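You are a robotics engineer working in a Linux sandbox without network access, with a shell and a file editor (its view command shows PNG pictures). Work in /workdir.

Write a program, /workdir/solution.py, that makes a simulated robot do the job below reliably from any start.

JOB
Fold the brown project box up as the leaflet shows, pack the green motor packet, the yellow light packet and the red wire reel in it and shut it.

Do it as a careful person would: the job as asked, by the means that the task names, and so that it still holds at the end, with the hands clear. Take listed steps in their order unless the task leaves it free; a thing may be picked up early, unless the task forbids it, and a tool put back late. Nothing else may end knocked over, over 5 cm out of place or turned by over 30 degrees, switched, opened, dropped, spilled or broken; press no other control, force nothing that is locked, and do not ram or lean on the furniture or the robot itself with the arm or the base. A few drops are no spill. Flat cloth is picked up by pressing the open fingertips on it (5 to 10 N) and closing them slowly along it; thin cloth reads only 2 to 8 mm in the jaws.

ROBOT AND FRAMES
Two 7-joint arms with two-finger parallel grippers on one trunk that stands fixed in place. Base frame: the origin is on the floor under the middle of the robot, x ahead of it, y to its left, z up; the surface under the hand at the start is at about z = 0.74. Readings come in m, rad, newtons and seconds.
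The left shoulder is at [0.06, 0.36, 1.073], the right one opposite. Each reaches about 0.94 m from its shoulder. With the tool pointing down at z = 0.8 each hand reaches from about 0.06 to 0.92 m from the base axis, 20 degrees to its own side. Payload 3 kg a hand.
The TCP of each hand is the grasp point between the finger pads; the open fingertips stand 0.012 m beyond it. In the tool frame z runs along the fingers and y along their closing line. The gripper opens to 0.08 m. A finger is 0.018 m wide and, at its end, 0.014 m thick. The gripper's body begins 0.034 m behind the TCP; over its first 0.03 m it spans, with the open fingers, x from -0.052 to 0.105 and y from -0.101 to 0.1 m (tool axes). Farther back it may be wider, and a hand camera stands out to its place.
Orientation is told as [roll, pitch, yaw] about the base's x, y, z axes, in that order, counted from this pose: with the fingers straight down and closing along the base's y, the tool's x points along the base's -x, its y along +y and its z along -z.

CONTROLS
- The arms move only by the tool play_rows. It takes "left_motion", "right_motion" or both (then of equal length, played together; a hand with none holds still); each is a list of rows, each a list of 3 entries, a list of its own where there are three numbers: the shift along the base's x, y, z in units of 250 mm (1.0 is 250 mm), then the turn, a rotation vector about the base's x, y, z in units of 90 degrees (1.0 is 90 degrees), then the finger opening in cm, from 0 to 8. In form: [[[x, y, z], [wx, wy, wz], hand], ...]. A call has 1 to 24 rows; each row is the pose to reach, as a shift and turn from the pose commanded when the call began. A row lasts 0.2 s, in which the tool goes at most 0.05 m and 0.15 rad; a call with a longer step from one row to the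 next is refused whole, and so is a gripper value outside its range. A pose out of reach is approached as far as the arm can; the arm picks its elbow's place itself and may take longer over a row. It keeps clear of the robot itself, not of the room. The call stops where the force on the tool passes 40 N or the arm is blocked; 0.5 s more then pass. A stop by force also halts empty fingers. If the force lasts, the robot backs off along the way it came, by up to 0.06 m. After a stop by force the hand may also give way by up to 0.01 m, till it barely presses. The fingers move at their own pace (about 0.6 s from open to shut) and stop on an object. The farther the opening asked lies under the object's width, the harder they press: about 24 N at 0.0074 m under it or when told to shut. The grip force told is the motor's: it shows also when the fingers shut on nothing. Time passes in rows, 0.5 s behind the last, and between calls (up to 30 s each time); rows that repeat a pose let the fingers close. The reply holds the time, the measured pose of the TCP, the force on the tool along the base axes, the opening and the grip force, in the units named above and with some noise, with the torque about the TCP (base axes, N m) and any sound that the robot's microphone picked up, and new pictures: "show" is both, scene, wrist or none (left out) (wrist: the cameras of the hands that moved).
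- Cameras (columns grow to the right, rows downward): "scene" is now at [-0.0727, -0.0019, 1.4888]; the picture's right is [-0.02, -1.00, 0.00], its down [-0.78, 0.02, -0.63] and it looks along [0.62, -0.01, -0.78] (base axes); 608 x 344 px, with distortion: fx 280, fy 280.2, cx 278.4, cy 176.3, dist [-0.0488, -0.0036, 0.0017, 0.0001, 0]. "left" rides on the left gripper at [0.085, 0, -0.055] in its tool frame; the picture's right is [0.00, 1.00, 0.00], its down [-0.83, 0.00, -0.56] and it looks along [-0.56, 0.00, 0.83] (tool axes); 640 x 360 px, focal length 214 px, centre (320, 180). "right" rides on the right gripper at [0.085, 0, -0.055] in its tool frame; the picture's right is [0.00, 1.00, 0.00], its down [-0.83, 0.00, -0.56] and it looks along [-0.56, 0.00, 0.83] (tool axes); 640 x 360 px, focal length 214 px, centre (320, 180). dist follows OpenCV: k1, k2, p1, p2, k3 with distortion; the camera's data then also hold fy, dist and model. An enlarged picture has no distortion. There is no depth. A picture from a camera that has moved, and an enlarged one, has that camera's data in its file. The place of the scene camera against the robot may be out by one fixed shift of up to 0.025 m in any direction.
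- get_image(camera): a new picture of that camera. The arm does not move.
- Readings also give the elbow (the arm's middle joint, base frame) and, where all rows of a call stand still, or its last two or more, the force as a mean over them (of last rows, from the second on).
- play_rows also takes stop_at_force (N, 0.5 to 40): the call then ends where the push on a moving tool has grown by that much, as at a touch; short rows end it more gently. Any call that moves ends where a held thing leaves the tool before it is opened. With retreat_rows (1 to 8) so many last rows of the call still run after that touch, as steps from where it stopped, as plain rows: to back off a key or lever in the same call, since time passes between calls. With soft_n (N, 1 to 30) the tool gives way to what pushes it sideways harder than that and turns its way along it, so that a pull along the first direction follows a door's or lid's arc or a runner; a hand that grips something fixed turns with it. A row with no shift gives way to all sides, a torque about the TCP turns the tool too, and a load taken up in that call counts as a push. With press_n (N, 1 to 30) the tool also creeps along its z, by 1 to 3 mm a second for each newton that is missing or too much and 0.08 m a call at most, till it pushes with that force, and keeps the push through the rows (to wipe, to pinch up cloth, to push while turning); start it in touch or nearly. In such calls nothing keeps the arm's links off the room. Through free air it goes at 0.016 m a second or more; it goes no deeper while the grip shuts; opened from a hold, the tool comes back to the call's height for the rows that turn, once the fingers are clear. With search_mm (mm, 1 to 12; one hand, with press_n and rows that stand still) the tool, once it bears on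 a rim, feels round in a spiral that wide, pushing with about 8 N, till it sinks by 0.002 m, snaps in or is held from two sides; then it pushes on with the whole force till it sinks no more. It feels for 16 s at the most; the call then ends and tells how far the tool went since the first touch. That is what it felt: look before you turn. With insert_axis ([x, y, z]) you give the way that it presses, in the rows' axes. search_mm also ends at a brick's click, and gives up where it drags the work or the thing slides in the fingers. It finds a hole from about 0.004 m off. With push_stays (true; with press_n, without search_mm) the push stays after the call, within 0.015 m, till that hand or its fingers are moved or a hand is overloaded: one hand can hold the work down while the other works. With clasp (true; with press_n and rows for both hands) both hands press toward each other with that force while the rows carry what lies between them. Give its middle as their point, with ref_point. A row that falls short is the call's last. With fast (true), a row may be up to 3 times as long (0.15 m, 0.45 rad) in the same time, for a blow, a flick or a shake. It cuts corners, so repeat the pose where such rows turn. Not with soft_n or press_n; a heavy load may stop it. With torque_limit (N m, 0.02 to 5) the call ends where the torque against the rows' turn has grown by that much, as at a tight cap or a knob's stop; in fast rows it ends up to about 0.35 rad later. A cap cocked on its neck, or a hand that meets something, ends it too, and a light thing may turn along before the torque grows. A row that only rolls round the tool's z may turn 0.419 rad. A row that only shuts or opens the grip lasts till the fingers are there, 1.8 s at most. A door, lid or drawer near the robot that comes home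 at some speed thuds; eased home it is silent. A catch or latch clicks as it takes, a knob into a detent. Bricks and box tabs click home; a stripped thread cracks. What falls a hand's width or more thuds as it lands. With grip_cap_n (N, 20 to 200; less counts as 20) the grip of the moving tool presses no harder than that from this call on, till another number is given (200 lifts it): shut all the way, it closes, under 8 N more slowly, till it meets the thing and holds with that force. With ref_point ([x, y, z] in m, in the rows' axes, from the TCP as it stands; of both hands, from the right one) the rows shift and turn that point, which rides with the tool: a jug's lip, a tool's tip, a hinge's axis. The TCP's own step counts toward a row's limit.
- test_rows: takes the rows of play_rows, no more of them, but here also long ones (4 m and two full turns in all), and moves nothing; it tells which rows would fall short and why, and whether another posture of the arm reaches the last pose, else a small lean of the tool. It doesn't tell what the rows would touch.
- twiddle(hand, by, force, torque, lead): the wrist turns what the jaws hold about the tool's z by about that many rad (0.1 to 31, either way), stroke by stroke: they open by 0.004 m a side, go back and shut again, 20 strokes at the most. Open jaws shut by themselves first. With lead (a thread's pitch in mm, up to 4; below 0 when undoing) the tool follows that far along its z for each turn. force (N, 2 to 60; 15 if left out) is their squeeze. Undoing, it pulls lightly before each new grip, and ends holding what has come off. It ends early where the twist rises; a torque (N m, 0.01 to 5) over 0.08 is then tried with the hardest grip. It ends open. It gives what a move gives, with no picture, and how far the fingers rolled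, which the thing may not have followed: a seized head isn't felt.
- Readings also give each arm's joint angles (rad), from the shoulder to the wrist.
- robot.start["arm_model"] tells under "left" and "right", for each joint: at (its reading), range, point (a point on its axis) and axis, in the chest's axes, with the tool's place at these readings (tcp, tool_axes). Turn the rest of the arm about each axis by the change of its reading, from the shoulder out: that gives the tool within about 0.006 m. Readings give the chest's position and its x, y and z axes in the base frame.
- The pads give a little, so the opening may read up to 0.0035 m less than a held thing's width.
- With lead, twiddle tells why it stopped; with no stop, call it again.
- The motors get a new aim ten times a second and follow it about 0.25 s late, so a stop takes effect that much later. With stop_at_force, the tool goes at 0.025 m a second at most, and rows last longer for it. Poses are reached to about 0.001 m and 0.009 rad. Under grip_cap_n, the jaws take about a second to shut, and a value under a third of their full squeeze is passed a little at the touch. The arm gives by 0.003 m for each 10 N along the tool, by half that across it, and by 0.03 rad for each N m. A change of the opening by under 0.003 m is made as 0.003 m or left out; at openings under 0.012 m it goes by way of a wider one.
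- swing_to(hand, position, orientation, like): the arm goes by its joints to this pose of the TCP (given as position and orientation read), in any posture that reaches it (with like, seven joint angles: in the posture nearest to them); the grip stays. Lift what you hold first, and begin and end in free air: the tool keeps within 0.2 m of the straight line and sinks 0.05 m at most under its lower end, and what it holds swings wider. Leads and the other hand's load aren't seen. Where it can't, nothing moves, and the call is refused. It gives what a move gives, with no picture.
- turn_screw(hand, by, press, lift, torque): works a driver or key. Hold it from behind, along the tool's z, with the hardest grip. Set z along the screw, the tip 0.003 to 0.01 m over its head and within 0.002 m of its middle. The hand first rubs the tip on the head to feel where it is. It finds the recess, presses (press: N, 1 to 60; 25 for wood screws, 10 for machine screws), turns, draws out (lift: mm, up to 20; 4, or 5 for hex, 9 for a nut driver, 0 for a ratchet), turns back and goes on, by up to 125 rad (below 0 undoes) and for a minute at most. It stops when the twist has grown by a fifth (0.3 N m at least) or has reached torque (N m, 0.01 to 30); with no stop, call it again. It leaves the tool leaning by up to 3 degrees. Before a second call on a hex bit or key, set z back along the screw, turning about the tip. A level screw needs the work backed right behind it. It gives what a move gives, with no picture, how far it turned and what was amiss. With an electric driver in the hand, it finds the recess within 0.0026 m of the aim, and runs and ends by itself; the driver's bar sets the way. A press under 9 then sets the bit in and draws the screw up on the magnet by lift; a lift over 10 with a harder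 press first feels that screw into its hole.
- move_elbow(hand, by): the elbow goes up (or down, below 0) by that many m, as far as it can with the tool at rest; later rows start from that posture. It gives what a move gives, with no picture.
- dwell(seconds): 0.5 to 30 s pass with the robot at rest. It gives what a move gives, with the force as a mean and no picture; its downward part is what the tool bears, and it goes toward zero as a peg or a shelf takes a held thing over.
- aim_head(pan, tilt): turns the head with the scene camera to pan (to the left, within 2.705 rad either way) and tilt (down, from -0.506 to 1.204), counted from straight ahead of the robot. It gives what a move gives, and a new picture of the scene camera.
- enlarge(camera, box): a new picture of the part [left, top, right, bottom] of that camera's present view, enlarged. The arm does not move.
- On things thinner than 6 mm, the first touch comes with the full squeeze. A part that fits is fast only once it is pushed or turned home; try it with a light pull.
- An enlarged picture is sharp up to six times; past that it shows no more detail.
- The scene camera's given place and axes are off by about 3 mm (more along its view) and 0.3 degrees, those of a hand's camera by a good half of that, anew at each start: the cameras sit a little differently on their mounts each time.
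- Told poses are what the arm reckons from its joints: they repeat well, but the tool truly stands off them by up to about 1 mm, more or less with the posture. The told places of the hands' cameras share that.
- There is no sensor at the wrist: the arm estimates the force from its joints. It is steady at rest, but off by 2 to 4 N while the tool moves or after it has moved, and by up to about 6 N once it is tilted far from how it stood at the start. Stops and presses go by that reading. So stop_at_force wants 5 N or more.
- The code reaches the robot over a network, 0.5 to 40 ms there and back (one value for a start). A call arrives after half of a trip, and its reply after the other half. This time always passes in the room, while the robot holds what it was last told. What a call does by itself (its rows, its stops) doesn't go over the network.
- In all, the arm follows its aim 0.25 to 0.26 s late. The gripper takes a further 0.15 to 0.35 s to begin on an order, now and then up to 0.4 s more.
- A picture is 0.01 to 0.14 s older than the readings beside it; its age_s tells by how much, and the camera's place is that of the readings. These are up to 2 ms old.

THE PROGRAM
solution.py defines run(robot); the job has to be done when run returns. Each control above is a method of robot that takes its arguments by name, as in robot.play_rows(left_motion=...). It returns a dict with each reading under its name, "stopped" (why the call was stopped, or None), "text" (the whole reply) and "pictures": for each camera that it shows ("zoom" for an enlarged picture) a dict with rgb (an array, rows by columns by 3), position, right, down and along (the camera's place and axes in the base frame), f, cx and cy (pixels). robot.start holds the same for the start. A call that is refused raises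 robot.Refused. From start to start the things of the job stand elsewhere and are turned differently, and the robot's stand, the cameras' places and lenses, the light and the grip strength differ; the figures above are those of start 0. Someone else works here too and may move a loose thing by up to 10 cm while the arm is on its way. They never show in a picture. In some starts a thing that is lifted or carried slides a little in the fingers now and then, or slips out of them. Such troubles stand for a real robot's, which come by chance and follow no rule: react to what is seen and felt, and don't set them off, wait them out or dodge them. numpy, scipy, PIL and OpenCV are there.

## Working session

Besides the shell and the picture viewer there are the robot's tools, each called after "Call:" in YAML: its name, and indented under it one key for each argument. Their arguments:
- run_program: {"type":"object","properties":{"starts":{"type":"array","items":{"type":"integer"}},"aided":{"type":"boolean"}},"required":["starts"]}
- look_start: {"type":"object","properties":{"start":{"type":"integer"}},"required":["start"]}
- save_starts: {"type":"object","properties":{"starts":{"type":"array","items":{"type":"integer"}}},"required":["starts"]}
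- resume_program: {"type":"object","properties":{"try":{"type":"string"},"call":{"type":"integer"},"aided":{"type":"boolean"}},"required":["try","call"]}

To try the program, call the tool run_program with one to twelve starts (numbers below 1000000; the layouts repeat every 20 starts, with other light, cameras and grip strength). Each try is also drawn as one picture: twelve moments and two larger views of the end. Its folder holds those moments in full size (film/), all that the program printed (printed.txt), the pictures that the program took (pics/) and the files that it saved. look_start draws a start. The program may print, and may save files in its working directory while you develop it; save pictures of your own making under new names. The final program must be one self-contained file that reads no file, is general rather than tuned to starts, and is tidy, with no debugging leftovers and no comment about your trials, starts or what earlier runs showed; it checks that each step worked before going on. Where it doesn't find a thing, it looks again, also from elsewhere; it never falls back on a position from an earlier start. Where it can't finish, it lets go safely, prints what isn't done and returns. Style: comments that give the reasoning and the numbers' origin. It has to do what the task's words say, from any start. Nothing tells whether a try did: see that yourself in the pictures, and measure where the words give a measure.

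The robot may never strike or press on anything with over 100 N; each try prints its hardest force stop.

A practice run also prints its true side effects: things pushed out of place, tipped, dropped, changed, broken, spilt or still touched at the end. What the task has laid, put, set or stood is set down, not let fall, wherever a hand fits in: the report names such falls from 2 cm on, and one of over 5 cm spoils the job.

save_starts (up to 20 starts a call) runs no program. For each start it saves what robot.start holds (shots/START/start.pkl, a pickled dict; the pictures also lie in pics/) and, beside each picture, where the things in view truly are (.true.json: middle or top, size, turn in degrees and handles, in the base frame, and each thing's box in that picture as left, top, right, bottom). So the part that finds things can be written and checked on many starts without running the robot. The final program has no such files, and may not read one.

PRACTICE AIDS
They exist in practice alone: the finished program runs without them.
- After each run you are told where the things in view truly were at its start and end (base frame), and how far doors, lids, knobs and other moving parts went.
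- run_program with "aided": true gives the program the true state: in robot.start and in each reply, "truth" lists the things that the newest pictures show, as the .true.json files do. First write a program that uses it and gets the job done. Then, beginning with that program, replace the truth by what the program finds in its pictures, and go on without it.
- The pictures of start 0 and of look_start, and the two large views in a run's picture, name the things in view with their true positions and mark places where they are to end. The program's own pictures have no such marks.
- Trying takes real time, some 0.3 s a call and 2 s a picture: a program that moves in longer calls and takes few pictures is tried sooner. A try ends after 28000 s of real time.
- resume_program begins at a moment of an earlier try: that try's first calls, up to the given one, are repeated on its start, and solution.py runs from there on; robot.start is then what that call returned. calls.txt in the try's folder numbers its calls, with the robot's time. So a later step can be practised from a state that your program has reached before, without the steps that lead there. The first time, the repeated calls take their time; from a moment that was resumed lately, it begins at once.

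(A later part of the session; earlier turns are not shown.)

Call:
run_program:
  starts: [19,10,4,1,6,5]
  aided: true

```text
start 19: the program ran to its end; ended at 461 s after 238 calls; force stops 1, the hardest at 40 N; side effects: none; picture: runs/080_start19/film.png
truly, at the start (base frame, m): brown project box middle [0.478, 0.084, 0.741], turned 110.0 degrees; green motor packet middle [0.38, 0.276, 0.75], turned 41.0 degrees; brown project box inside top [0.476, 0.083, 0.743], turned 110.0 degrees; yellow light packet middle [0.567, 0.345, 0.749], turned -97.0 degrees; red wire reel middle [0.452, -0.148, 0.75], turned 160.0 degrees; brown project box left side middle [0.515, -0.02, 0.741], turned to 0.0 degrees (shut 90.0, open 0.0); brown project box left back ear middle [0.442, -0.046, 0.741], turned to 0.0 degrees (shut 90.0, open 0.0); brown project box left front ear middle [0.59, 0.007, 0.741], turned to -0.0 degrees (shut 90.0, open 0.0); brown project box left lid wing middle [0.366, -0.062, 0.741], turned to 0.0 degrees (shut 90.0, open 0.0); brown project box back wall middle [0.404, 0.058, 0.741], turned to -0.0 degrees (shut 90.0, open 0.0); brown project box front wall middle [0.551, 0.11, 0.741], turned to -0.0 degrees (shut 90.0, open 0.0); brown project box lid middle [0.335, 0.033, 0.741], turned to -0.0 degrees (shut 90.0, open 0.0); brown project box wall top middle [0.575, 0.119, 0.741], turned to -0.0 degrees (shut 90.0, open 0.0); brown project box inner wall middle [0.598, 0.127, 0.741], turned to -0.0 degrees (shut 90.0, open 0.0); brown project box lid flap middle [0.27, 0.01, 0.741], turned to 0.0 degrees (shut 90.0, open 0.0); box leaflet middle [0.781, 0.015, 0.873], turned -104.0 degrees
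truly, at the end (base frame, m): brown project box middle [0.411, -0.063, 0.742], turned 0.0 degrees; green motor packet middle [0.431, 0.346, 0.75], turned -45.0 degrees; brown project box inside top [0.411, -0.061, 0.743], turned 0.0 degrees; yellow light packet middle [0.567, 0.345, 0.749], turned -97.0 degrees; red wire reel middle [0.432, -0.332, 0.75], turned 117.0 degrees; deck spacer middle [0.486, 0.62, 0.766], turned 90.0 degrees; brown project box inner wall middle [0.411, -0.16, 0.782], turned to 73.7 degrees (shut 90.0, open 0.0); brass thumb nut middle [0.426, 0.62, 0.754], turned 90.0 degrees; brown project box wall top middle [0.411, -0.162, 0.76], turned to 7.4 degrees (shut 90.0, open 0.0); rover battery middle [0.366, 0.627, 0.755], turned -90.0 degrees; brown project box lid flap middle [0.411, 0.157, 0.742], turned to 0.3 degrees (shut 90.0, open 0.0); deck spacer middle [0.486, 0.67, 0.766], turned 90.0 degrees; brown project box front wall middle [0.411, -0.14, 0.75], turned to 22.7 degrees (shut 90.0, open 0.0); brass thumb nut middle [0.426, 0.67, 0.754], turned 90.0 degrees; brown project box right front ear middle [0.473, -0.116, 0.764], turned to 90.1 degrees (shut 90.0, open 0.0); brown project box left front ear middle [0.348, -0.116, 0.764], turned to 90.2 degrees (shut 90.0, open 0.0)
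truly, parts that move: brown project box left side turns from 90 (shut) to 0 (open) degrees: 0 at the start, 0 to 150.5 on the way, 88.5 at the end; brown project box left back ear turns from 90 (shut) to 0 (open) degrees: 0 at the start, -36.8 to 1.2 on the way, -15.8 at the end; brown project box left front ear turns from 90 (shut) to 0 (open) degrees: -0 at the start, -36.2 to 154.9 on the way, 90.2 at the end; brown project box left lid wing turns from 90 (shut) to 0 (open) degrees: 0 at the start, 0 to 0.4 on the way, 0.4 at the end; brown project box back wall turns from 90 (shut) to 0 (open) degrees: -0 at the start, -0.9 to 0.9 on the way, -0.6 at the end; brown project box front wall turns from 90 (shut) to 0 (open) degrees: -0 at the start, -0 to 90.8 on the way, 22.7 at the end; brown project box lid turns from 90 (shut) to 0 (open) degrees: -0 at the start, -3.6 to 0.6 on the way, 0.3 at the end; brown project box wall top turns from 90 (shut) to 0 (open) degrees: -0 at the start, -14.1 to 98 on the way, 7.4 at the end
While trying to lock the front wall: the tabs have not clicked home.
While trying to lock the front wall: stopped in row 7 (right hand): the force on the tool passed its limit at 40 N (the readings are from after the stop); the commanded pose is now the measured one.
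While trying to lock the front wall: the tabs have not clicked home.
While trying to lock the front wall: the tabs have not clicked home.
While trying to lock the front wall: the tabs have not clicked home.
Not done: lock the front wall; fold the near back ear; fold the far back ear; bring the things round to the front; raise the back wall; fold the near wing; fold the far wing; fold the flap; pack the green motor packet; pack the yellow light packet; pack the red wire reel; see that all is packed; shut the box.

start 10: the program ran to its end; ended at 793 s after 440 calls; force stops 0; side effects: none; picture: runs/080_start10/film.png
truly, at the start (base frame, m): brown project box middle [0.451, -0.045, 0.741], turned 61.0 degrees; green motor packet middle [0.404, 0.215, 0.75], turned 106.0 degrees; brown project box inside top [0.449, -0.044, 0.743], turned 61.0 degrees; yellow light packet middle [0.536, 0.212, 0.749], turned -65.0 degrees; red wire reel middle [0.496, -0.288, 0.75], turned -26.0 degrees; box leaflet middle [0.784, -0.189, 0.873], turned -100.0 degrees; brown project box right front ear middle [0.575, 0.013, 0.741], turned to -0.0 degrees (shut 90.0, open 0.0); brown project box inner wall middle [0.563, -0.106, 0.741], turned to -0.0 degrees (shut 90.0, open 0.0); brown project box right side middle [0.504, 0.052, 0.741], turned to 0.0 degrees (shut 90.0, open 0.0); brown project box wall top middle [0.541, -0.094, 0.741], turned to -0.0 degrees (shut 90.0, open 0.0); brown project box left front ear middle [0.468, -0.18, 0.741], turned to -0.0 degrees (shut 90.0, open 0.0); brown project box right back ear middle [0.436, 0.09, 0.741], turned to 0.0 degrees (shut 90.0, open 0.0); brown project box front wall middle [0.52, -0.082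, 0.741], turned to -0.0 degrees (shut 90.0, open 0.0); deck spacer middle [0.486, 0.47, 0.766], turned 90.0 degrees; brown project box left side middle [0.398, -0.141, 0.741], turned to 0.0 degrees (shut 90.0, open 0.0); brown project box right lid wing middle [0.365, 0.117, 0.741], turned to 0.0 degrees (shut 90.0, open 0.0)
truly, at the end (base frame, m): brown project box middle [0.444, -0.172, 0.741], turned -5.0 degrees; yellow light packet middle [0.407, -0.177, 0.752], turned -95.0 degrees; deck spacer middle [0.486, 0.47, 0.766], turned 90.0 degrees; brass thumb nut middle [0.426, 0.47, 0.754], turned 90.0 degrees; deck spacer middle [0.486, 0.52, 0.766], turned 90.0 degrees; rover battery middle [0.366, 0.477, 0.755], turned -90.0 degrees; brass thumb nut middle [0.426, 0.52, 0.754], turned 90.0 degrees; brown project box wall top middle [0.44, -0.225, 0.784], turned to 94.9 degrees (shut 90.0, open 0.0); brown project box front wall middle [0.44, -0.229, 0.763], turned to 89.4 degrees (shut 90.0, open 0.0); rover parts board middle [0.421, 0.545, 0.752], turned -90.0 degrees; brown project box lid flap middle [0.441, -0.217, 0.767], turned to 86.2 degrees (shut 90.0, open 0.0); rover battery middle [0.366, 0.545, 0.755], turned -90.0 degrees; brown project box inner wall middle [0.44, -0.222, 0.763], turned to 84.1 degrees (shut 90.0, open 0.0); brown project box left front ear middle [0.379, -0.22, 0.762], turned to 89.6 degrees (shut 90.0, open 0.0); brown project box lid middle [0.445, -0.165, 0.784], turned to 93.2 degrees (shut 90.0, open 0.0); rover deck middle [0.606, 0.556, 0.763], turned 0.0 degrees
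truly, parts that move: brown project box right front ear turns from 90 (shut) to 0 (open) degrees: -0 at the start, -32.3 to 155.6 on the way, 89.6 at the end; brown project box inner wall turns from 90 (shut) to 0 (open) degrees: -0 at the start, -0.4 to 105.8 on the way, 84.1 at the end; brown project box right side turns from 90 (shut) to 0 (open) degrees: 0 at the start, 0 to 149.5 on the way, 91.3 at the end; brown project box wall top turns from 90 (shut) to 0 (open) degrees: -0 at the start, -0.7 to 98 on the way, 94.9 at the end; brown project box left front ear turns from 90 (shut) to 0 (open) degrees: -0 at the start, -32.2 to 155.5 on the way, 89.6 at the end; brown project box right back ear turns from 90 (shut) to 0 (open) degrees: 0 at the start, -32.9 to 154.8 on the way, 89.4 at the end; brown project box front wall turns from 90 (shut) to 0 (open) degrees: -0 at the start, -0 to 90.9 on the way, 89.4 at the end; brown project box left side turns from 90 (shut) to 0 (open) degrees: 0 at the start, -0.3 to 149.4 on the way, 91.5 at the end
While trying to bring the things round to the front: the thing has slid in the fingers.

start 4: the program ran to its end; ended at 706 s after 358 calls; force stops 0; side effects: none; picture: runs/080_start4/film.png
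truly, at the start (base frame, m): brown project box middle [0.632, 0.072, 0.741], turned -119.0 degrees; green motor packet middle [0.736, 0.318, 0.75], turned 122.0 degrees; brown project box inside top [0.633, 0.071, 0.743], turned -119.0 degrees; yellow light packet middle [0.544, 0.291, 0.749], turned -5.0 degrees; red wire reel middle [0.579, -0.118, 0.75], turned 26.0 degrees; brown project box right side middle [0.579, -0.025, 0.741], turned to 0.0 degrees (shut 90.0, open 0.0); brown project box right front ear middle [0.508, 0.014, 0.741], turned to -0.0 degrees (shut 90.0, open 0.0); brown project box right back ear middle [0.647, -0.062, 0.741], turned to 0.0 degrees (shut 90.0, open 0.0); brown project box right lid wing middle [0.719, -0.089, 0.741], turned to 0.0 degrees (shut 90.0, open 0.0); brown project box front wall middle [0.563, 0.11, 0.741], turned to -0.0 degrees (shut 90.0, open 0.0); brown project box back wall middle [0.7, 0.035, 0.741], turned to -0.0 degrees (shut 90.0, open 0.0); brown project box wall top middle [0.541, 0.121, 0.741], turned to -0.0 degrees (shut 90.0, open 0.0); brown project box inner wall middle [0.52, 0.133, 0.741], turned to 0.0 degrees (shut 90.0, open 0.0); brass thumb nut middle [0.576, 0.62, 0.754], turned 90.0 degrees; rover battery middle [0.516, 0.627, 0.755], turned -90.0 degrees; deck spacer middle [0.636, 0.62, 0.766], turned 90.0 degrees
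truly, at the end (base frame, m): brown project box middle [0.56, 0.003, 0.741], turned 4.0 degrees; green motor packet middle [0.599, -0.005, 0.753], turned 95.0 degrees; yellow light packet middle [0.524, -0.012, 0.752], turned -87.0 degrees; red wire reel middle [0.558, 0.029, 0.753], turned -15.0 degrees; rover parts board middle [0.571, 0.695, 0.752], turned -90.0 degrees; brown project box left front ear middle [0.503, -0.055, 0.762], turned to 89.6 degrees (shut 90.0, open 0.0); brown project box left back ear middle [0.492, 0.051, 0.762], turned to 89.4 degrees (shut 90.0, open 0.0); brown project box wall top middle [0.564, -0.051, 0.784], turned to 94.9 degrees (shut 90.0, open 0.0); brown project box back wall middle [0.556, 0.06, 0.763], turned to 87.1 degrees (shut 90.0, open 0.0); brown project box front wall middle [0.564, -0.054, 0.763], turned to 89.4 degrees (shut 90.0, open 0.0); brown project box inner wall middle [0.564, -0.047, 0.763], turned to 84.1 degrees (shut 90.0, open 0.0); brown project box lid flap middle [0.563, -0.042, 0.767], turned to 86.3 degrees (shut 90.0, open 0.0); brown project box right back ear middle [0.62, 0.061, 0.763], turned to 89.4 degrees (shut 90.0, open 0.0)
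truly, parts that move: brown project box right side turns from 90 (shut) to 0 (open) degrees: 0 at the start, 0 to 148.2 on the way, 90.8 at the end; brown project box right front ear turns from 90 (shut) to 0 (open) degrees: -0 at the start, -27.8 to 155.1 on the way, 89.6 at the end; brown project box right back ear turns from 90 (shut) to 0 (open) degrees: 0 at the start, -27.8 to 156.5 on the way, 89.4 at the end; brown project box right lid wing turns from 90 (shut) to 0 (open) degrees: 0 at the start, -0.5 to 156.9 on the way, 92.8 at the end; brown project box front wall turns from 90 (shut) to 0 (open) degrees: -0 at the start, -0 to 90.9 on the way, 89.4 at the end; brown project box back wall turns from 90 (shut) to 0 (open) degrees: -0 at the start, -0.4 to 90.6 on the way, 87.1 at the end; brown project box wall top turns from 90 (shut) to 0 (open) degrees: -0 at the start, -0.6 to 97.6 on the way, 94.9 at the end; brown project box inner wall turns from 90 (shut) to 0 (open) degrees: 0 at the start, -0.3 to 108.7 on the way, 84.1 at the end

start 1: the program ran to its end; ended at 781 s after 427 calls; force stops 0; side effects: none; picture: runs/080_start1/film.png
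truly, at the start (base frame, m): brown project box middle [0.623, 0.042, 0.741], turned 93.0 degrees; green motor packet middle [0.709, 0.279, 0.75], turned -125.0 degrees; brown project box inside top [0.621, 0.042, 0.743], turned 93.0 degrees; yellow light packet middle [0.505, 0.265, 0.749], turned 68.0 degrees; red wire reel middle [0.423, -0.247, 0.75], turned 168.0 degrees; brown project box left back ear middle [0.552, -0.072, 0.741], turned to 0.0 degrees (shut 90.0, open 0.0); brown project box left side middle [0.63, -0.068, 0.741], turned to 0.0 degrees (shut 90.0, open 0.0); brown project box left lid wing middle [0.475, -0.067, 0.741], turned to 0.0 degrees (shut 90.0, open 0.0); brown project box left front ear middle [0.71, -0.063, 0.741], turned to -0.0 degrees (shut 90.0, open 0.0); deck spacer middle [0.586, 0.52, 0.766], turned 90.0 degrees; brass thumb nut middle [0.526, 0.52, 0.754], turned 90.0 degrees; brown project box right back ear middle [0.539, 0.148, 0.741], turned to 0.0 degrees (shut 90.0, open 0.0); brown project box back wall middle [0.545, 0.038, 0.741], turned to -0.0 degrees (shut 90.0, open 0.0); brown project box right side middle [0.616, 0.153, 0.741], turned to 0.0 degrees (shut 90.0, open 0.0); brown project box lid middle [0.472, 0.033, 0.741], turned to -0.0 degrees (shut 90.0, open 0.0); rover battery middle [0.466, 0.527, 0.755], turned -90.0 degrees
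truly, at the end (base frame, m): brown project box middle [0.486, 0.041, 0.741], turned 22.0 degrees; green motor packet middle [0.526, 0.041, 0.753], turned -68.0 degrees; brown project box inside top [0.485, 0.043, 0.743], turned 22.0 degrees; yellow light packet middle [0.457, 0.014, 0.752], turned 112.0 degrees; red wire reel middle [0.473, 0.071, 0.753], turned 146.0 degrees; rover battery middle [0.466, 0.527, 0.755], turned -90.0 degrees; brass thumb nut middle [0.526, 0.52, 0.754], turned 90.0 degrees; deck spacer middle [0.586, 0.52, 0.766], turned 90.0 degrees; brass thumb nut middle [0.526, 0.57, 0.754], turned 90.0 degrees; rover battery middle [0.466, 0.595, 0.755], turned -90.0 degrees; rover parts board middle [0.521, 0.595, 0.752], turned -90.0 degrees; brown project box back wall middle [0.464, 0.094, 0.763], turned to 87.1 degrees (shut 90.0, open 0.0); rover deck middle [0.706, 0.606, 0.763], turned 0.0 degrees; brown project box left back ear middle [0.406, 0.066, 0.763], turned to 89.4 degrees (shut 90.0, open 0.0); brown project box right lid wing middle [0.561, 0.077, 0.769], turned to 93.9 degrees (shut 90.0, open 0.0); brown project box lid middle [0.483, 0.048, 0.784], turned to 93.1 degrees (shut 90.0, open 0.0)
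truly, parts that move: brown project box left back ear turns from 90 (shut) to 0 (open) degrees: 0 at the start, -29.4 to 156.4 on the way, 89.4 at the end; brown project box left side turns from 90 (shut) to 0 (open) degrees: 0 at the start, 0 to 148.7 on the way, 90.5 at the end; brown project box left lid wing turns from 90 (shut) to 0 (open) degrees: 0 at the start, 0 to 158.8 on the way, 94 at the end; brown project box left front ear turns from 90 (shut) to 0 (open) degrees: -0 at the start, -28.8 to 155.1 on the way, 89.6 at the end; brown project box right back ear turns from 90 (shut) to 0 (open) degrees: 0 at the start, -28.9 to 155.7 on the way, 89.4 at the end; brown project box back wall turns from 90 (shut) to 0 (open) degrees: -0 at the start, -0.4 to 90.6 on the way, 87.1 at the end; brown project box right side turns from 90 (shut) to 0 (open) degrees: 0 at the start, 0 to 148.5 on the way, 91.5 at the end; brown project box lid turns from 90 (shut) to 0 (open) degrees: -0 at the start, -0 to 93.1 on the way, 93.1 at the end
While trying to bring the things round to the front: something is in the way.
While trying to bring the things round to the front: the box is not where it was.

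start 6: the program ran to its end; ended at 735 s after 390 calls; force stops 0; side effects: none; picture: runs/080_start6/film.png
truly, at the start (base frame, m): brown project box middle [0.409, -0.048, 0.741], turned -77.0 degrees; green motor packet middle [0.38, 0.144, 0.75], turned 142.0 degrees; brown project box inside top [0.41, -0.048, 0.743], turned -77.0 degrees; yellow light packet middle [0.569, 0.176, 0.749], turned 58.0 degrees; red wire reel middle [0.586, -0.206, 0.75], turned 71.0 degrees; brown project box right back ear middle [0.509, -0.138, 0.741], turned to 0.0 degrees (shut 90.0, open 0.0); brown project box right lid wing middle [0.581, -0.111, 0.741], turned to 0.0 degrees (shut 90.0, open 0.0); brown project box left lid wing middle [0.536, 0.084, 0.741], turned to 0.0 degrees (shut 90.0, open 0.0); brown project box left back ear middle [0.46, 0.077, 0.741], turned to 0.0 degrees (shut 90.0, open 0.0); brown project box right side middle [0.433, -0.156, 0.741], turned to 0.0 degrees (shut 90.0, open 0.0); brown project box left side middle [0.384, 0.06, 0.741], turned to 0.0 degrees (shut 90.0, open 0.0); box leaflet middle [0.839, -0.12, 0.873], turned -104.0 degrees; brown project box lid middle [0.556, -0.014, 0.741], turned to -0.0 degrees (shut 90.0, open 0.0); brown project box back wall middle [0.485, -0.031, 0.741], turned to -0.0 degrees (shut 90.0, open 0.0); brown project box right front ear middle [0.355, -0.174, 0.741], turned to -0.0 degrees (shut 90.0, open 0.0); deck spacer middle [0.486, 0.52, 0.766], turned 90.0 degrees
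truly, at the end (base frame, m): brown project box middle [0.488, -0.104, 0.741], turned 4.0 degrees; green motor packet middle [0.526, -0.115, 0.753], turned 94.0 degrees; yellow light packet middle [0.452, -0.12, 0.752], turned 94.0 degrees; deck spacer middle [0.486, 0.52, 0.766], turned 90.0 degrees; brass thumb nut middle [0.426, 0.52, 0.754], turned 90.0 degrees; rover battery middle [0.366, 0.527, 0.755], turned -90.0 degrees; deck spacer middle [0.486, 0.57, 0.766], turned 90.0 degrees; brass thumb nut middle [0.426, 0.57, 0.754], turned 90.0 degrees; rover parts board middle [0.421, 0.595, 0.752], turned -90.0 degrees; rover battery middle [0.366, 0.595, 0.755], turned -90.0 degrees; brown project box wall top middle [0.492, -0.158, 0.784], turned to 95.0 degrees (shut 90.0, open 0.0); brown project box left front ear middle [0.431, -0.162, 0.762], turned to 89.6 degrees (shut 90.0, open 0.0); brown project box front wall middle [0.492, -0.161, 0.763], turned to 89.3 degrees (shut 90.0, open 0.0); brown project box inner wall middle [0.492, -0.154, 0.763], turned to 84.0 degrees (shut 90.0, open 0.0); brown project box lid flap middle [0.491, -0.149, 0.767], turned to 86.2 degrees (shut 90.0, open 0.0); rover deck middle [0.606, 0.606, 0.763], turned 0.0 degrees
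truly, parts that move: brown project box right back ear turns from 90 (shut) to 0 (open) degrees: 0 at the start, -33.7 to 167.5 on the way, 89.4 at the end; brown project box right lid wing turns from 90 (shut) to 0 (open) degrees: 0 at the start, -0.3 to 158.4 on the way, 93.6 at the end; brown project box left lid wing turns from 90 (shut) to 0 (open) degrees: 0 at the start, -0.1 to 156.7 on the way, 91.4 at the end; brown project box left back ear turns from 90 (shut) to 0 (open) degrees: 0 at the start, -31.4 to 160 on the way, 89.4 at the end; brown project box right side turns from 90 (shut) to 0 (open) degrees: 0 at the start, 0 to 149.7 on the way, 91.5 at the end; brown project box left side turns from 90 (shut) to 0 (open) degrees: 0 at the start, 0 to 149.1 on the way, 91.4 at the end; brown project box lid turns from 90 (shut) to 0 (open) degrees: -0 at the start, -0 to 93.2 on the way, 93.2 at the end; brown project box back wall turns from 90 (shut) to 0 (open) degrees: -0 at the start, -0.3 to 90.7 on the way, 86.5 at the end

start 5: the program ran to its end; ended at 747 s after 403 calls; force stops 0; side effects: none; picture: runs/080_start5/film.png
truly, at the start (base frame, m): brown project box middle [0.471, -0.004, 0.741], turned 55.0 degrees; green motor packet middle [0.495, 0.273, 0.75], turned 129.0 degrees; brown project box inside top [0.469, -0.003, 0.743], turned 55.0 degrees; yellow light packet middle [0.59, 0.26, 0.749], turned 142.0 degrees; red wire reel middle [0.337, -0.161, 0.75], turned -162.0 degrees; brown project box inner wall middle [0.575, -0.078, 0.741], turned to -0.0 degrees (shut 90.0, open 0.0); brown project box wall top middle [0.555, -0.064, 0.741], turned to -0.0 degrees (shut 90.0, open 0.0); brown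 project box front wall middle [0.534, -0.05, 0.741], turned to -0.0 degrees (shut 90.0, open 0.0); brown project box left front ear middle [0.472, -0.141, 0.741], turned to -0.0 degrees (shut 90.0, open 0.0); brown project box right front ear middle [0.6, 0.039, 0.741], turned to -0.0 degrees (shut 90.0, open 0.0); box leaflet middle [0.815, 0.159, 0.873], turned -87.0 degrees; brown project box left side middle [0.407, -0.095, 0.741], turned to 0.0 degrees (shut 90.0, open 0.0); brown project box right back ear middle [0.471, 0.131, 0.741], turned to 0.0 degrees (shut 90.0, open 0.0); brown project box right side middle [0.535, 0.086, 0.741], turned to 0.0 degrees (shut 90.0, open 0.0); brown project box right lid wing middle [0.403, 0.166, 0.741], turned to 0.0 degrees (shut 90.0, open 0.0); deck spacer middle [0.486, 0.62, 0.766], turned 90.0 degrees
truly, at the end (base frame, m): brown project box middle [0.469, -0.151, 0.741], turned 1.0 degrees; yellow light packet middle [0.432, -0.16, 0.752], turned 91.0 degrees; red wire reel middle [0.468, -0.117, 0.753], turned 153.0 degrees; brown project box wall top middle [0.47, -0.204, 0.784], turned to 94.9 degrees (shut 90.0, open 0.0); brown project box front wall middle [0.47, -0.208, 0.763], turned to 89.4 degrees (shut 90.0, open 0.0); brown project box left front ear middle [0.408, -0.205, 0.763], turned to 89.6 degrees (shut 90.0, open 0.0); brown project box inner wall middle [0.47, -0.2, 0.763], turned to 84.1 degrees (shut 90.0, open 0.0); brown project box lid flap middle [0.47, -0.196, 0.767], turned to 86.2 degrees (shut 90.0, open 0.0); deck spacer middle [0.486, 0.62, 0.766], turned 90.0 degrees; brass thumb nut middle [0.426, 0.62, 0.754], turned 90.0 degrees; brown project box lid middle [0.469, -0.144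, 0.784], turned to 93.2 degrees (shut 90.0, open 0.0); rover battery middle [0.366, 0.627, 0.755], turned -90.0 degrees; brown project box left lid wing middle [0.386, -0.147, 0.769], turned to 94.4 degrees (shut 90.0, open 0.0); brown project box left side middle [0.38, -0.152, 0.763], turned to 90.4 degrees (shut 90.0, open 0.0); brown project box right lid wing middle [0.552, -0.145, 0.769], turned to 94.6 degrees (shut 90.0, open 0.0); deck spacer middle [0.486, 0.67, 0.766], turned 90.0 degrees
truly, parts that move: brown project box inner wall turns from 90 (shut) to 0 (open) degrees: -0 at the start, -0.5 to 109.1 on the way, 84.1 at the end; brown project box wall top turns from 90 (shut) to 0 (open) degrees: -0 at the start, -0.8 to 97.7 on the way, 94.9 at the end; brown project box front wall turns from 90 (shut) to 0 (open) degrees: -0 at the start, -0 to 90.9 on the way, 89.4 at the end; brown project box left front ear turns from 90 (shut) to 0 (open) degrees: -0 at the start, -29.9 to 155.4 on the way, 89.6 at the end; brown project box right front ear turns from 90 (shut) to 0 (open) degrees: -0 at the start, -30 to 156.2 on the way, 89.6 at the end; brown project box left side turns from 90 (shut) to 0 (open) degrees: 0 at the start, -0.5 to 148.9 on the way, 90.4 at the end; brown project box right back ear turns from 90 (shut) to 0 (open) degrees: 0 at the start, -30.6 to 155.1 on the way, 89.3 at the end; brown project box right side turns from 90 (shut) to 0 (open) degrees: 0 at the start, 0 to 149 on the way, 90.4 at the end
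While trying to fold the near back ear: the fingers found nothing to hold down.
While trying to fold the near back ear: the fingers found nothing to hold down.
```

```bash
cd /workdir; W=150 dev/lg 080 19 '== lock the front' | sed 's/ l\[.*//; s/nBE-[0-9]* //; s/fBE-[0-9]*//' | head -75
```

```text
#149 t271 == lock the front wall
#150 t273     l 0,21,16 o80 F1,-2,-1 r 20,-247,100 o80 F0,3,0 FW48 WT4 nS89 nFE91 fS89 fFE91 
#151 t275     l 0,74,21 o80 F1,0,0 r 20,-248,100 o80 F1,4,0 FW48 WT4 nS89 nFE91 fS89 fFE91 
#152 t275 look box 410,-104 y0.1 e[0.2 0.3] 0.1 sh0.67 mis703  | 
#153 t278     l 1,75,7 o80 F-2,2,22 r 20,-248,100 o80 F1,4,0 FW48 WT4 nS89 nFE91 fS89 fFE91 
#154 t278 look box 410,-104 y0.1 e[0.2 0.4] 0.1 sh0.64 mis871  | 
#155 t282     l 1,76,7 o80 F-2,1,22 r 0,-167,32 o40 F1,2,2 FW48 WT4 nS89 nFE91 fS89 fFE91 
#156 t284     l 1,75,7 o80 F-2,1,22 r 0,-60,55 o40 F1,-4,4 FW91 WT40 IW13 nS89 nFE95 fS89 fFE95 
#157 t286     l 1,75,7 o80 F-1,2,22 r 0,-42,28 o40 F2,5,7 FW90 WT98 IW13 nS90 nFE93 fS90 fFE93 
#158 t288     l 0,175,31 o80 F1,-2,1 r 0,-42,28 o40 F-1,2,6 FW90 WT98 IW12 nS90 nFE92 fS90 fFE92 
#159 t292     l 0,180,31 o80 F0,-1,0 r 0,-53,14 o9 F2,1,1 FW90 WT71 IW109 nS90 nFE90 fS90 fFE90 
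#160 t295     l 0,180,31 o80 F1,-2,-1 r 0,-53,5 o9 F2,2,-1 FW90 WT71 IW109 nS90 nFE90 fS90 fFE90 
#161 t297     l 0,181,31 o80 F1,-2,-1 r 0,-51,5 o14 F2,2,-1 FW90 WT70 IW108 nS90 nFE90 fS90 fFE90 
#162 t300     l 0,180,31 o80 F1,-2,-1 r 0,-47,66 o0 F1,1,-1 FW90 WT70 IW108 nS90 nFE90 fS90 fFE90 
#163 t303     l 0,180,31 o80 F1,-3,-1 r 1,-47,47 o0 F-3,-4,28 FW90 WT71 IW108 nS90 nFE90 fS90 fFE90 
#164 t304     l 0,180,31 o80 F1,-2,-1 r 1,-47,62 o0 F2,2,2 FW90 WT70 IW108 nS90 nFE90 fS90 fFE90 
#164 t304 ! lock the front wall: the tabs have not clicked home.
#165 t306     l 0,181,109 o80 F2,0,-2 r 1,-47,62 o0 F2,2,1 FW90 WT70 IW108 nS90 nFE90 fS90 fFE90 
#166 t308     l 0,180,110 o80 F1,0,0 r 1,-48,110 o12 F1,1,0 FW90 WT70 IW108 nS90 nFE90 fS90 fFE90 
#167 t312     l 40,511,231 o80 F1,-1,-1 r 39,-290,231 o80 F2,1,1 FW90 WT70 IW108 nS90 nFE90 fS90 fFE90 
#170 t312 look box 410,-109 y-0.0 e[-0.3  0.8] -0.0 sh0.90 mis0 FW=91/90 WT=94/70 IW=82/108 | FW90 WT70 IW108 nS90 nFE90 fS90 fFE90 
#171 t318     l 0,76,21 o80 F1,-1,1 r 39,-290,231 o80 F1,2,2 FW90 WT70 IW108 nS90 nFE90 fS90 fFE90 
#172 t318 look box 410,-109 y0.1 e[-0.2  1. ] 0.1 sh0.71 mis730  | 
#173 t321     l 1,77,7 o80 F1,1,22 r 40,-289,231 o80 F2,2,1 FW90 WT70 IW108 nS90 nFE90 fS90 fFE90 
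#174 t321 look box 409,-110 y0.0 e[0.3 1.3] 0.0 sh0.69 mis805  | 
#175 t325     l 1,77,7 o80 F1,1,22 r 0,-48,69 o40 F0,1,1 FW52 WT54 IW63 nS90 nFE89 fS89 fFE89 
#176 t327 STOP row 7 (right hand): passed its limit at 40 N (the readings are from after the l 2,73,8 o80 F1,-1,2 r 0,-58,46 o40 F1,0,3
#176 t327     l 2,73,8 o80 F1,-1,2 r 0,-58,46 o40 F1,0,3 FW33 WT67 IW60 nS90 nFE87 fS90 fFE87 
#176 t327 ! lock the front wall: row 7 (right hand): passed its limit at 40 N the measured one.
#177 t329     l 2,73,8 o80 F1,-2,2 r 0,-57,110 o52 F0,1,1 FW41 WT54 IW61 nS90 nFE87 fS89 fFE87 
#178 t331     l 1,73,109 o80 F1,-1,-1 r 0,-57,110 o52 F1,1,0 FW41 WT54 IW61 nS90 nFE87 fS89 fFE87 
#179 t336     l 41,507,229 o80 F1,-2,0 r 41,-292,230 o80 F0,2,0 FW41 WT54 IW61 nS90 nFE87 fS89 fFE87 
#182 t336 look box 409,-106 y0.3 e[0.4 0.9] 0.3 sh0.90 mis68 FW=42/41 WT=56/54 IW=68/61 | FW41 WT54 IW61 nS90 nFE87 fS89 fFE87 
#183 t341     l -1,75,21 o80 F1,-1,1 r 41,-292,230 o80 F1,1,1 FW41 WT54 IW61 nS90 nFE87 fS89 fFE87 
#184 t341 look box 409,-106 y0.3 e[0.4 0.9] 0.3 sh0.81 mis681  | 
#185 t344     l -1,75,7 o80 F0,1,24 r 40,-292,230 o80 F1,1,1 FW41 WT54 IW61 nS90 nFE87 fS89 fFE87 
#186 t344 look box 409,-106 y0.3 e[0.4 0.9] 0.3 sh0.80 mis812  | 
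#187 t348     l -1,75,7 o80 F0,1,25 r 1,-75,68 o40 F0,0,1 FW41 WT54 IW61 nS90 nFE87 fS89 fFE87 
#188 t350     l -1,75,7 o80 F0,1,25 r 1,-43,27 o40 F3,-1,1 FW79 WT59 IW66 nS90 nFE91 fS89 fFE90 
#189 t352     l -1,174,30 o80 F0,-2,-1 r 1,-43,27 o40 F1,0,1 FW77 WT59 IW67 nS90 nFE89 fS89 fFE89 
#190 t356     l -1,185,30 o80 F0,-2,0 r 0,-47,14 o29 F0,1,0 FW88 WT14 IW128 Li-4 nS90 nFE89 fS90 fFE89 
#191 t359     l -1,179,30 o80 F0,-2,0 r 1,-53,4 o9 F0,0,1 FW90 WT61 IW119 nS90 nFE90 fS90 fFE90 
#192 t361     l -1,182,30 o80 F0,-2,1 r 1,-50,4 o14 F0,1,2 FW90 WT60 IW112 nS90 nFE90 fS90 fFE90 
#193 t364     l -1,175,30 o80 F-1,-2,0 r 0,-52,66 o0 F1,1,0 FW52 WT42 IW74 nS90 nFE89 fS90 fFE89 
#194 t367     l -1,175,30 o80 F-1,-2,0 r 0,-51,46 o0 F-4,0,25 FW51 WT42 IW82 nS90 nFE93 fS90 fFE93 
#195 t368     l -2,176,30 o80 F0,-1,0 r -1,-51,62 o0 F0,1,0 FW51 WT42 IW74 nS90 nFE91 fS90 fFE91 
#195 t368 ! lock the front wall: the tabs have not clicked home.
#196 t370     l -2,177,111 o80 F1,-2,-2 r -1,-51,62 o0 F0,0,2 FW51 WT42 IW74 nS90 nFE91 fS89 fFE91 
#197 t372     l -1,176,110 o80 F1,-1,-1 r -1,-50,110 o12 F1,1,0 FW51 WT42 IW74 nS90 nFE91 fS89 fFE91 
#198 t376     l 40,508,231 o80 F0,-3,0 r 40,-292,230 o80 F0,2,2 FW51 WT42 IW74 nS90 nFE91 fS89 fFE91 
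#201 t376 look box 410,-107 y0.5 e[-0.4  0.8] 0.5 sh0.92 mis2 FW=52/51 WT=59/42 IW=70/74 | FW51 WT42 IW74 nS90 nFE91 fS89 fFE91 
#202 t382     l -2,75,22 o80 F1,0,0 r 40,-292,230 o80 F2,2,-1 FW51 WT42 IW74 nS90 nFE91 fS89 fFE91 
#203 t382 look box 410,-107 y0.5 e[-0.3  0.8] 0.5 sh0.79 mis630  | 
#204 t384     l 0,75,7 o80 F-1,2,23 r 41,-292,231 o80 F2,2,-1 FW51 WT42 IW74 nS90 nFE91 fS89 fFE91 
#205 t384 look box 410,-107 y0.5 e[0.6 0.6] 0.5 sh0.78 mis736  | 
#206 t388     l -1,75,7 o80 F0,2,23 r 0,-71,68 o40 F2,3,2 FW51 WT42 IW74 nS90 nFE91 fS89 fFE91 
#207 t391     l 0,74,7 o80 F-1,2,23 r 0,-44,27 o40 F0,1,2 FW76 WT47 IW80 nS90 nFE89 fS89 fFE89 
#208 t393     l 3,175,31 o80 F0,-2,0 r 0,-44,27 o40 F0,1,0 FW76 WT47 IW80 nS90 nFE89 fS89 fFE89 
#209 t396 STOP row 7 (right hand): the held thing left the tool; the commanded pose is now the measured one l 0,158,31 o80 F1,-2,0 r 1,-62,7 o26 F2,2,
#209 t396     l 0,158,31 o80 F1,-2,0 r 1,-62,7 o26 F2,2,1 FW53 WT33 IW81 nS90 nFE89 fS89 fFE89 
#210 t399     l 0,165,31 o80 F2,-2,0 r 1,-68,14 o16 F0,2,0 FW51 WT-14 IW123 nS90 nFE89 fS89 fFE89 
#211 t402     l 3,166,32 o80 F1,-2,0 r 0,-66,7 o16 F0,0,7 FW52 WT-7 IW119 nS90 nFE89 fS89 fFE89 
#212 t404     l 3,166,32 o80 F1,-2,0 r 0,-66,7 o16 F2,0,1 FW53 WT-7 IW119 nS90 nFE89 fS89 fFE89 
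#213 t407     l 0,165,32 o80 F1,-1,0 r 1,-63,66 o0 F1,0,3 FW41 WT16 IW77 nS90 nFE89 fS89 fFE89 
#214 t411     l -1,174,32 o80 F1,-2,0 r 0,-54,38 o0 F0,0,4 FW31 WT31 IW108 nS91 nFE94 fS90 fFE94 
#215 t412     l -1,174,32 o80 F0,-1,0 r 0,-54,62 o0 F1,3,2 FW43 WT19 IW82 nS91 nFE91 fS88 fFE91 
#215 t412 ! lock the front wall: the tabs have not clicked home.
#216 t414     l -2,175,110 o80 F1,-1,-1 r 0,-54,62 o0 F1,3,2 FW43 WT19 IW82 nS88 nFE91 fS88 fFE91 
#217 t415     l -1,178,109 o80 F1,0,-1 r 0,-51,110 o12 F2,1,1 FW42 WT15 IW74 nS88 nFE91 fS88 fFE91 
#218 t420     l 39,510,229 o80 F1,-3,-1 r 40,-290,230 o80 F-1,2,1 FW42 WT15 IW74 nS88 nFE91 fS88 fFE91 
#221 t420 look box 410,-110 y-0.4 e[-0.   0.3] -0.4 sh0.89 mis43 FW=34/42 WT=56/15 IW=42/74 | FW42 WT15 IW74 nS88 nFE91 fS88 fFE91 
#222 t426     l 0,75,20 o80 F1,-1,1 r 40,-290,230 o80 F1,1,0 FW42 WT15 IW74 nS88 nFE91 fS88 fFE91 
#223 t426 look box 410,-110 y-0.4 e[-0.2  0.3] -0.4 sh0.75 mis708  | 
#224 t428     l 0,74,7 o80 F0,2,24 r 40,-290,230 o80 F1,1,0 FW42 WT15 IW74 nS88 nFE91 fS88 fFE91 
#225 t428 look box 410,-110 y-0.4 e[-0.2  0.3] -0.4 sh0.73 mis733  | 
```

```bash
cd /workdir && for f in runs/07[3-7]_start*/log.txt runs/080*/log.txt; do echo -n "$(echo $f | cut -d/ -f2) "; sed -n '/== lock the front/,/== fold the near back/p' $f | grep -E ' r -?[0-9]+,-?[0-9]+,[0-9]+ o' | grep -v STOP | sed -E 's/.* r -?[0-9]+,(-?[0-9]+),([0-9]+) o([0-9]+) F[-0-9]*,[-0-9]*,([-0-9]*) (FW[0-9]+ )?(WT[-0-9]+ )?(IW[0-9]+)?.*/\1,\2 o\3 f\4 \5\6\7/' | awk '/ o9 /{f=1} f' | head -5 | sed 's/FW90 //; s/WT//; s/ IW/\//' | tr '\n' '|'; echo; done
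```

```text
073_start0 
073_start10 
073_start15 
073_start18 
073_start5 
073_start7 
074_start7 
075_start5 
076_start0 -54,14 o9 f2 73/107|-54,8 o9 f6 75/106|-52,61 o0 f2 76/102|-50,46 o0 f21 FW91 88/91|-51,62 o0 f1 FW89 88/91|
076_start1 -53,14 o9 f0 72/108|-53,11 o9 f16 73/107|-49,60 o0 f1 76/103|-47,46 o0 f15 85/94|-49,62 o0 f1 FW89 85/94|
076_start15 -54,14 o9 f0 72/108|-54,9 o9 f11 76/104|-51,60 o0 f1 77/102|-50,46 o0 f23 FW91 90/90|-51,62 o0 f0 FW89 90/90|
076_start2 -53,14 o9 f-1 73/107|-54,9 o9 f13 75/105|-53,60 o0 f-1 77/102|-51,46 o0 f21 FW91 87/92|-53,62 o0 f-1 FW89 87/92|
076_start5 -54,14 o9 f2 73/107|-53,6 o9 f4 75/105|-51,60 o0 f-1 76/102|-49,46 o0 f20 FW91 89/90|-51,62 o0 f-1 FW89 89/90|
076_start7 -52,9 o9 f12 75/105|-53,60 o0 f1 77/102|-50,47 o0 f19 FW91 87/92|-51,62 o0 f0 FW89 87/92|
077_start0 -54,14 o9 f0 73/107|-54,7 o9 f4 75/105|-48,60 o0 f0 76/102|-48,46 o0 f19 FW91 88/91|-49,62 o0 f1 FW89 88/91|
077_start1 -54,13 o9 f-1 70/110|-53,6 o9 f4 71/110|-51,60 o0 f0 70/108|-51,48 o0 f24 70/108|-50,62 o0 f0 70/108|
077_start3 -53,14 o9 f0 73/107|-54,9 o9 f11 75/105|-50,60 o0 f2 76/102|-49,46 o0 f21 FW91 88/91|-51,62 o0 f0 FW89 88/91|
077_start4 -53,14 o9 f-1 73/107|-54,9 o9 f10 74/106|-49,60 o0 f0 76/102|-49,46 o0 f20 FW91 85/94|-50,62 o0 f1 FW89 86/94|
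077_start5 -53,14 o9 f0 73/107|-53,9 o9 f10 75/105|-51,60 o0 f1 76/102|-50,46 o0 f21 FW91 88/91|-51,62 o0 f1 FW89 88/91|
077_start6 -53,14 o9 f2 73/107|-54,9 o9 f9 75/106|-52,60 o0 f0 77/102|-51,46 o0 f21 FW91 86/93|-53,62 o0 f1 FW89 86/92|
080_start1 -53,14 o9 f-1 74/106|-53,8 o9 f10 75/105|-53,8 o14 f1 76/102|-48,66 o0 f1 76/102|-47,45 o0 f14 84/95|
080_start10 -53,14 o9 f1 75/106|-54,9 o9 f10 76/104|-53,9 o14 f1 77/102|-51,66 o0 f-1 77/102|-50,46 o0 f24 FW91 90/89|
080_start19 -53,14 o9 f1 71/109|-53,5 o9 f-1 71/109|-51,5 o14 f-1 70/108|-47,66 o0 f-1 70/108|-47,47 o0 f28 71/108|
080_start4 -54,14 o9 f0 71/109|-54,10 o9 f15 72/108|-53,10 o14 f2 75/103|-48,66 o0 f0 75/103|-47,45 o0 f16 FW91 84/95|
080_start5 -54,14 o9 f1 71/109|-53,13 o9 f17 73/107|-53,13 o14 f1 75/104|-49,67 o0 f0 75/104|-48,46 o0 f18 86/93|
080_start6 -53,14 o9 f1 73/107|-53,7 o9 f14 75/105|-52,7 o14 f2 76/102|-49,66 o0 f1 77/102|-48,46 o0 f21 FW91 90/89|
```

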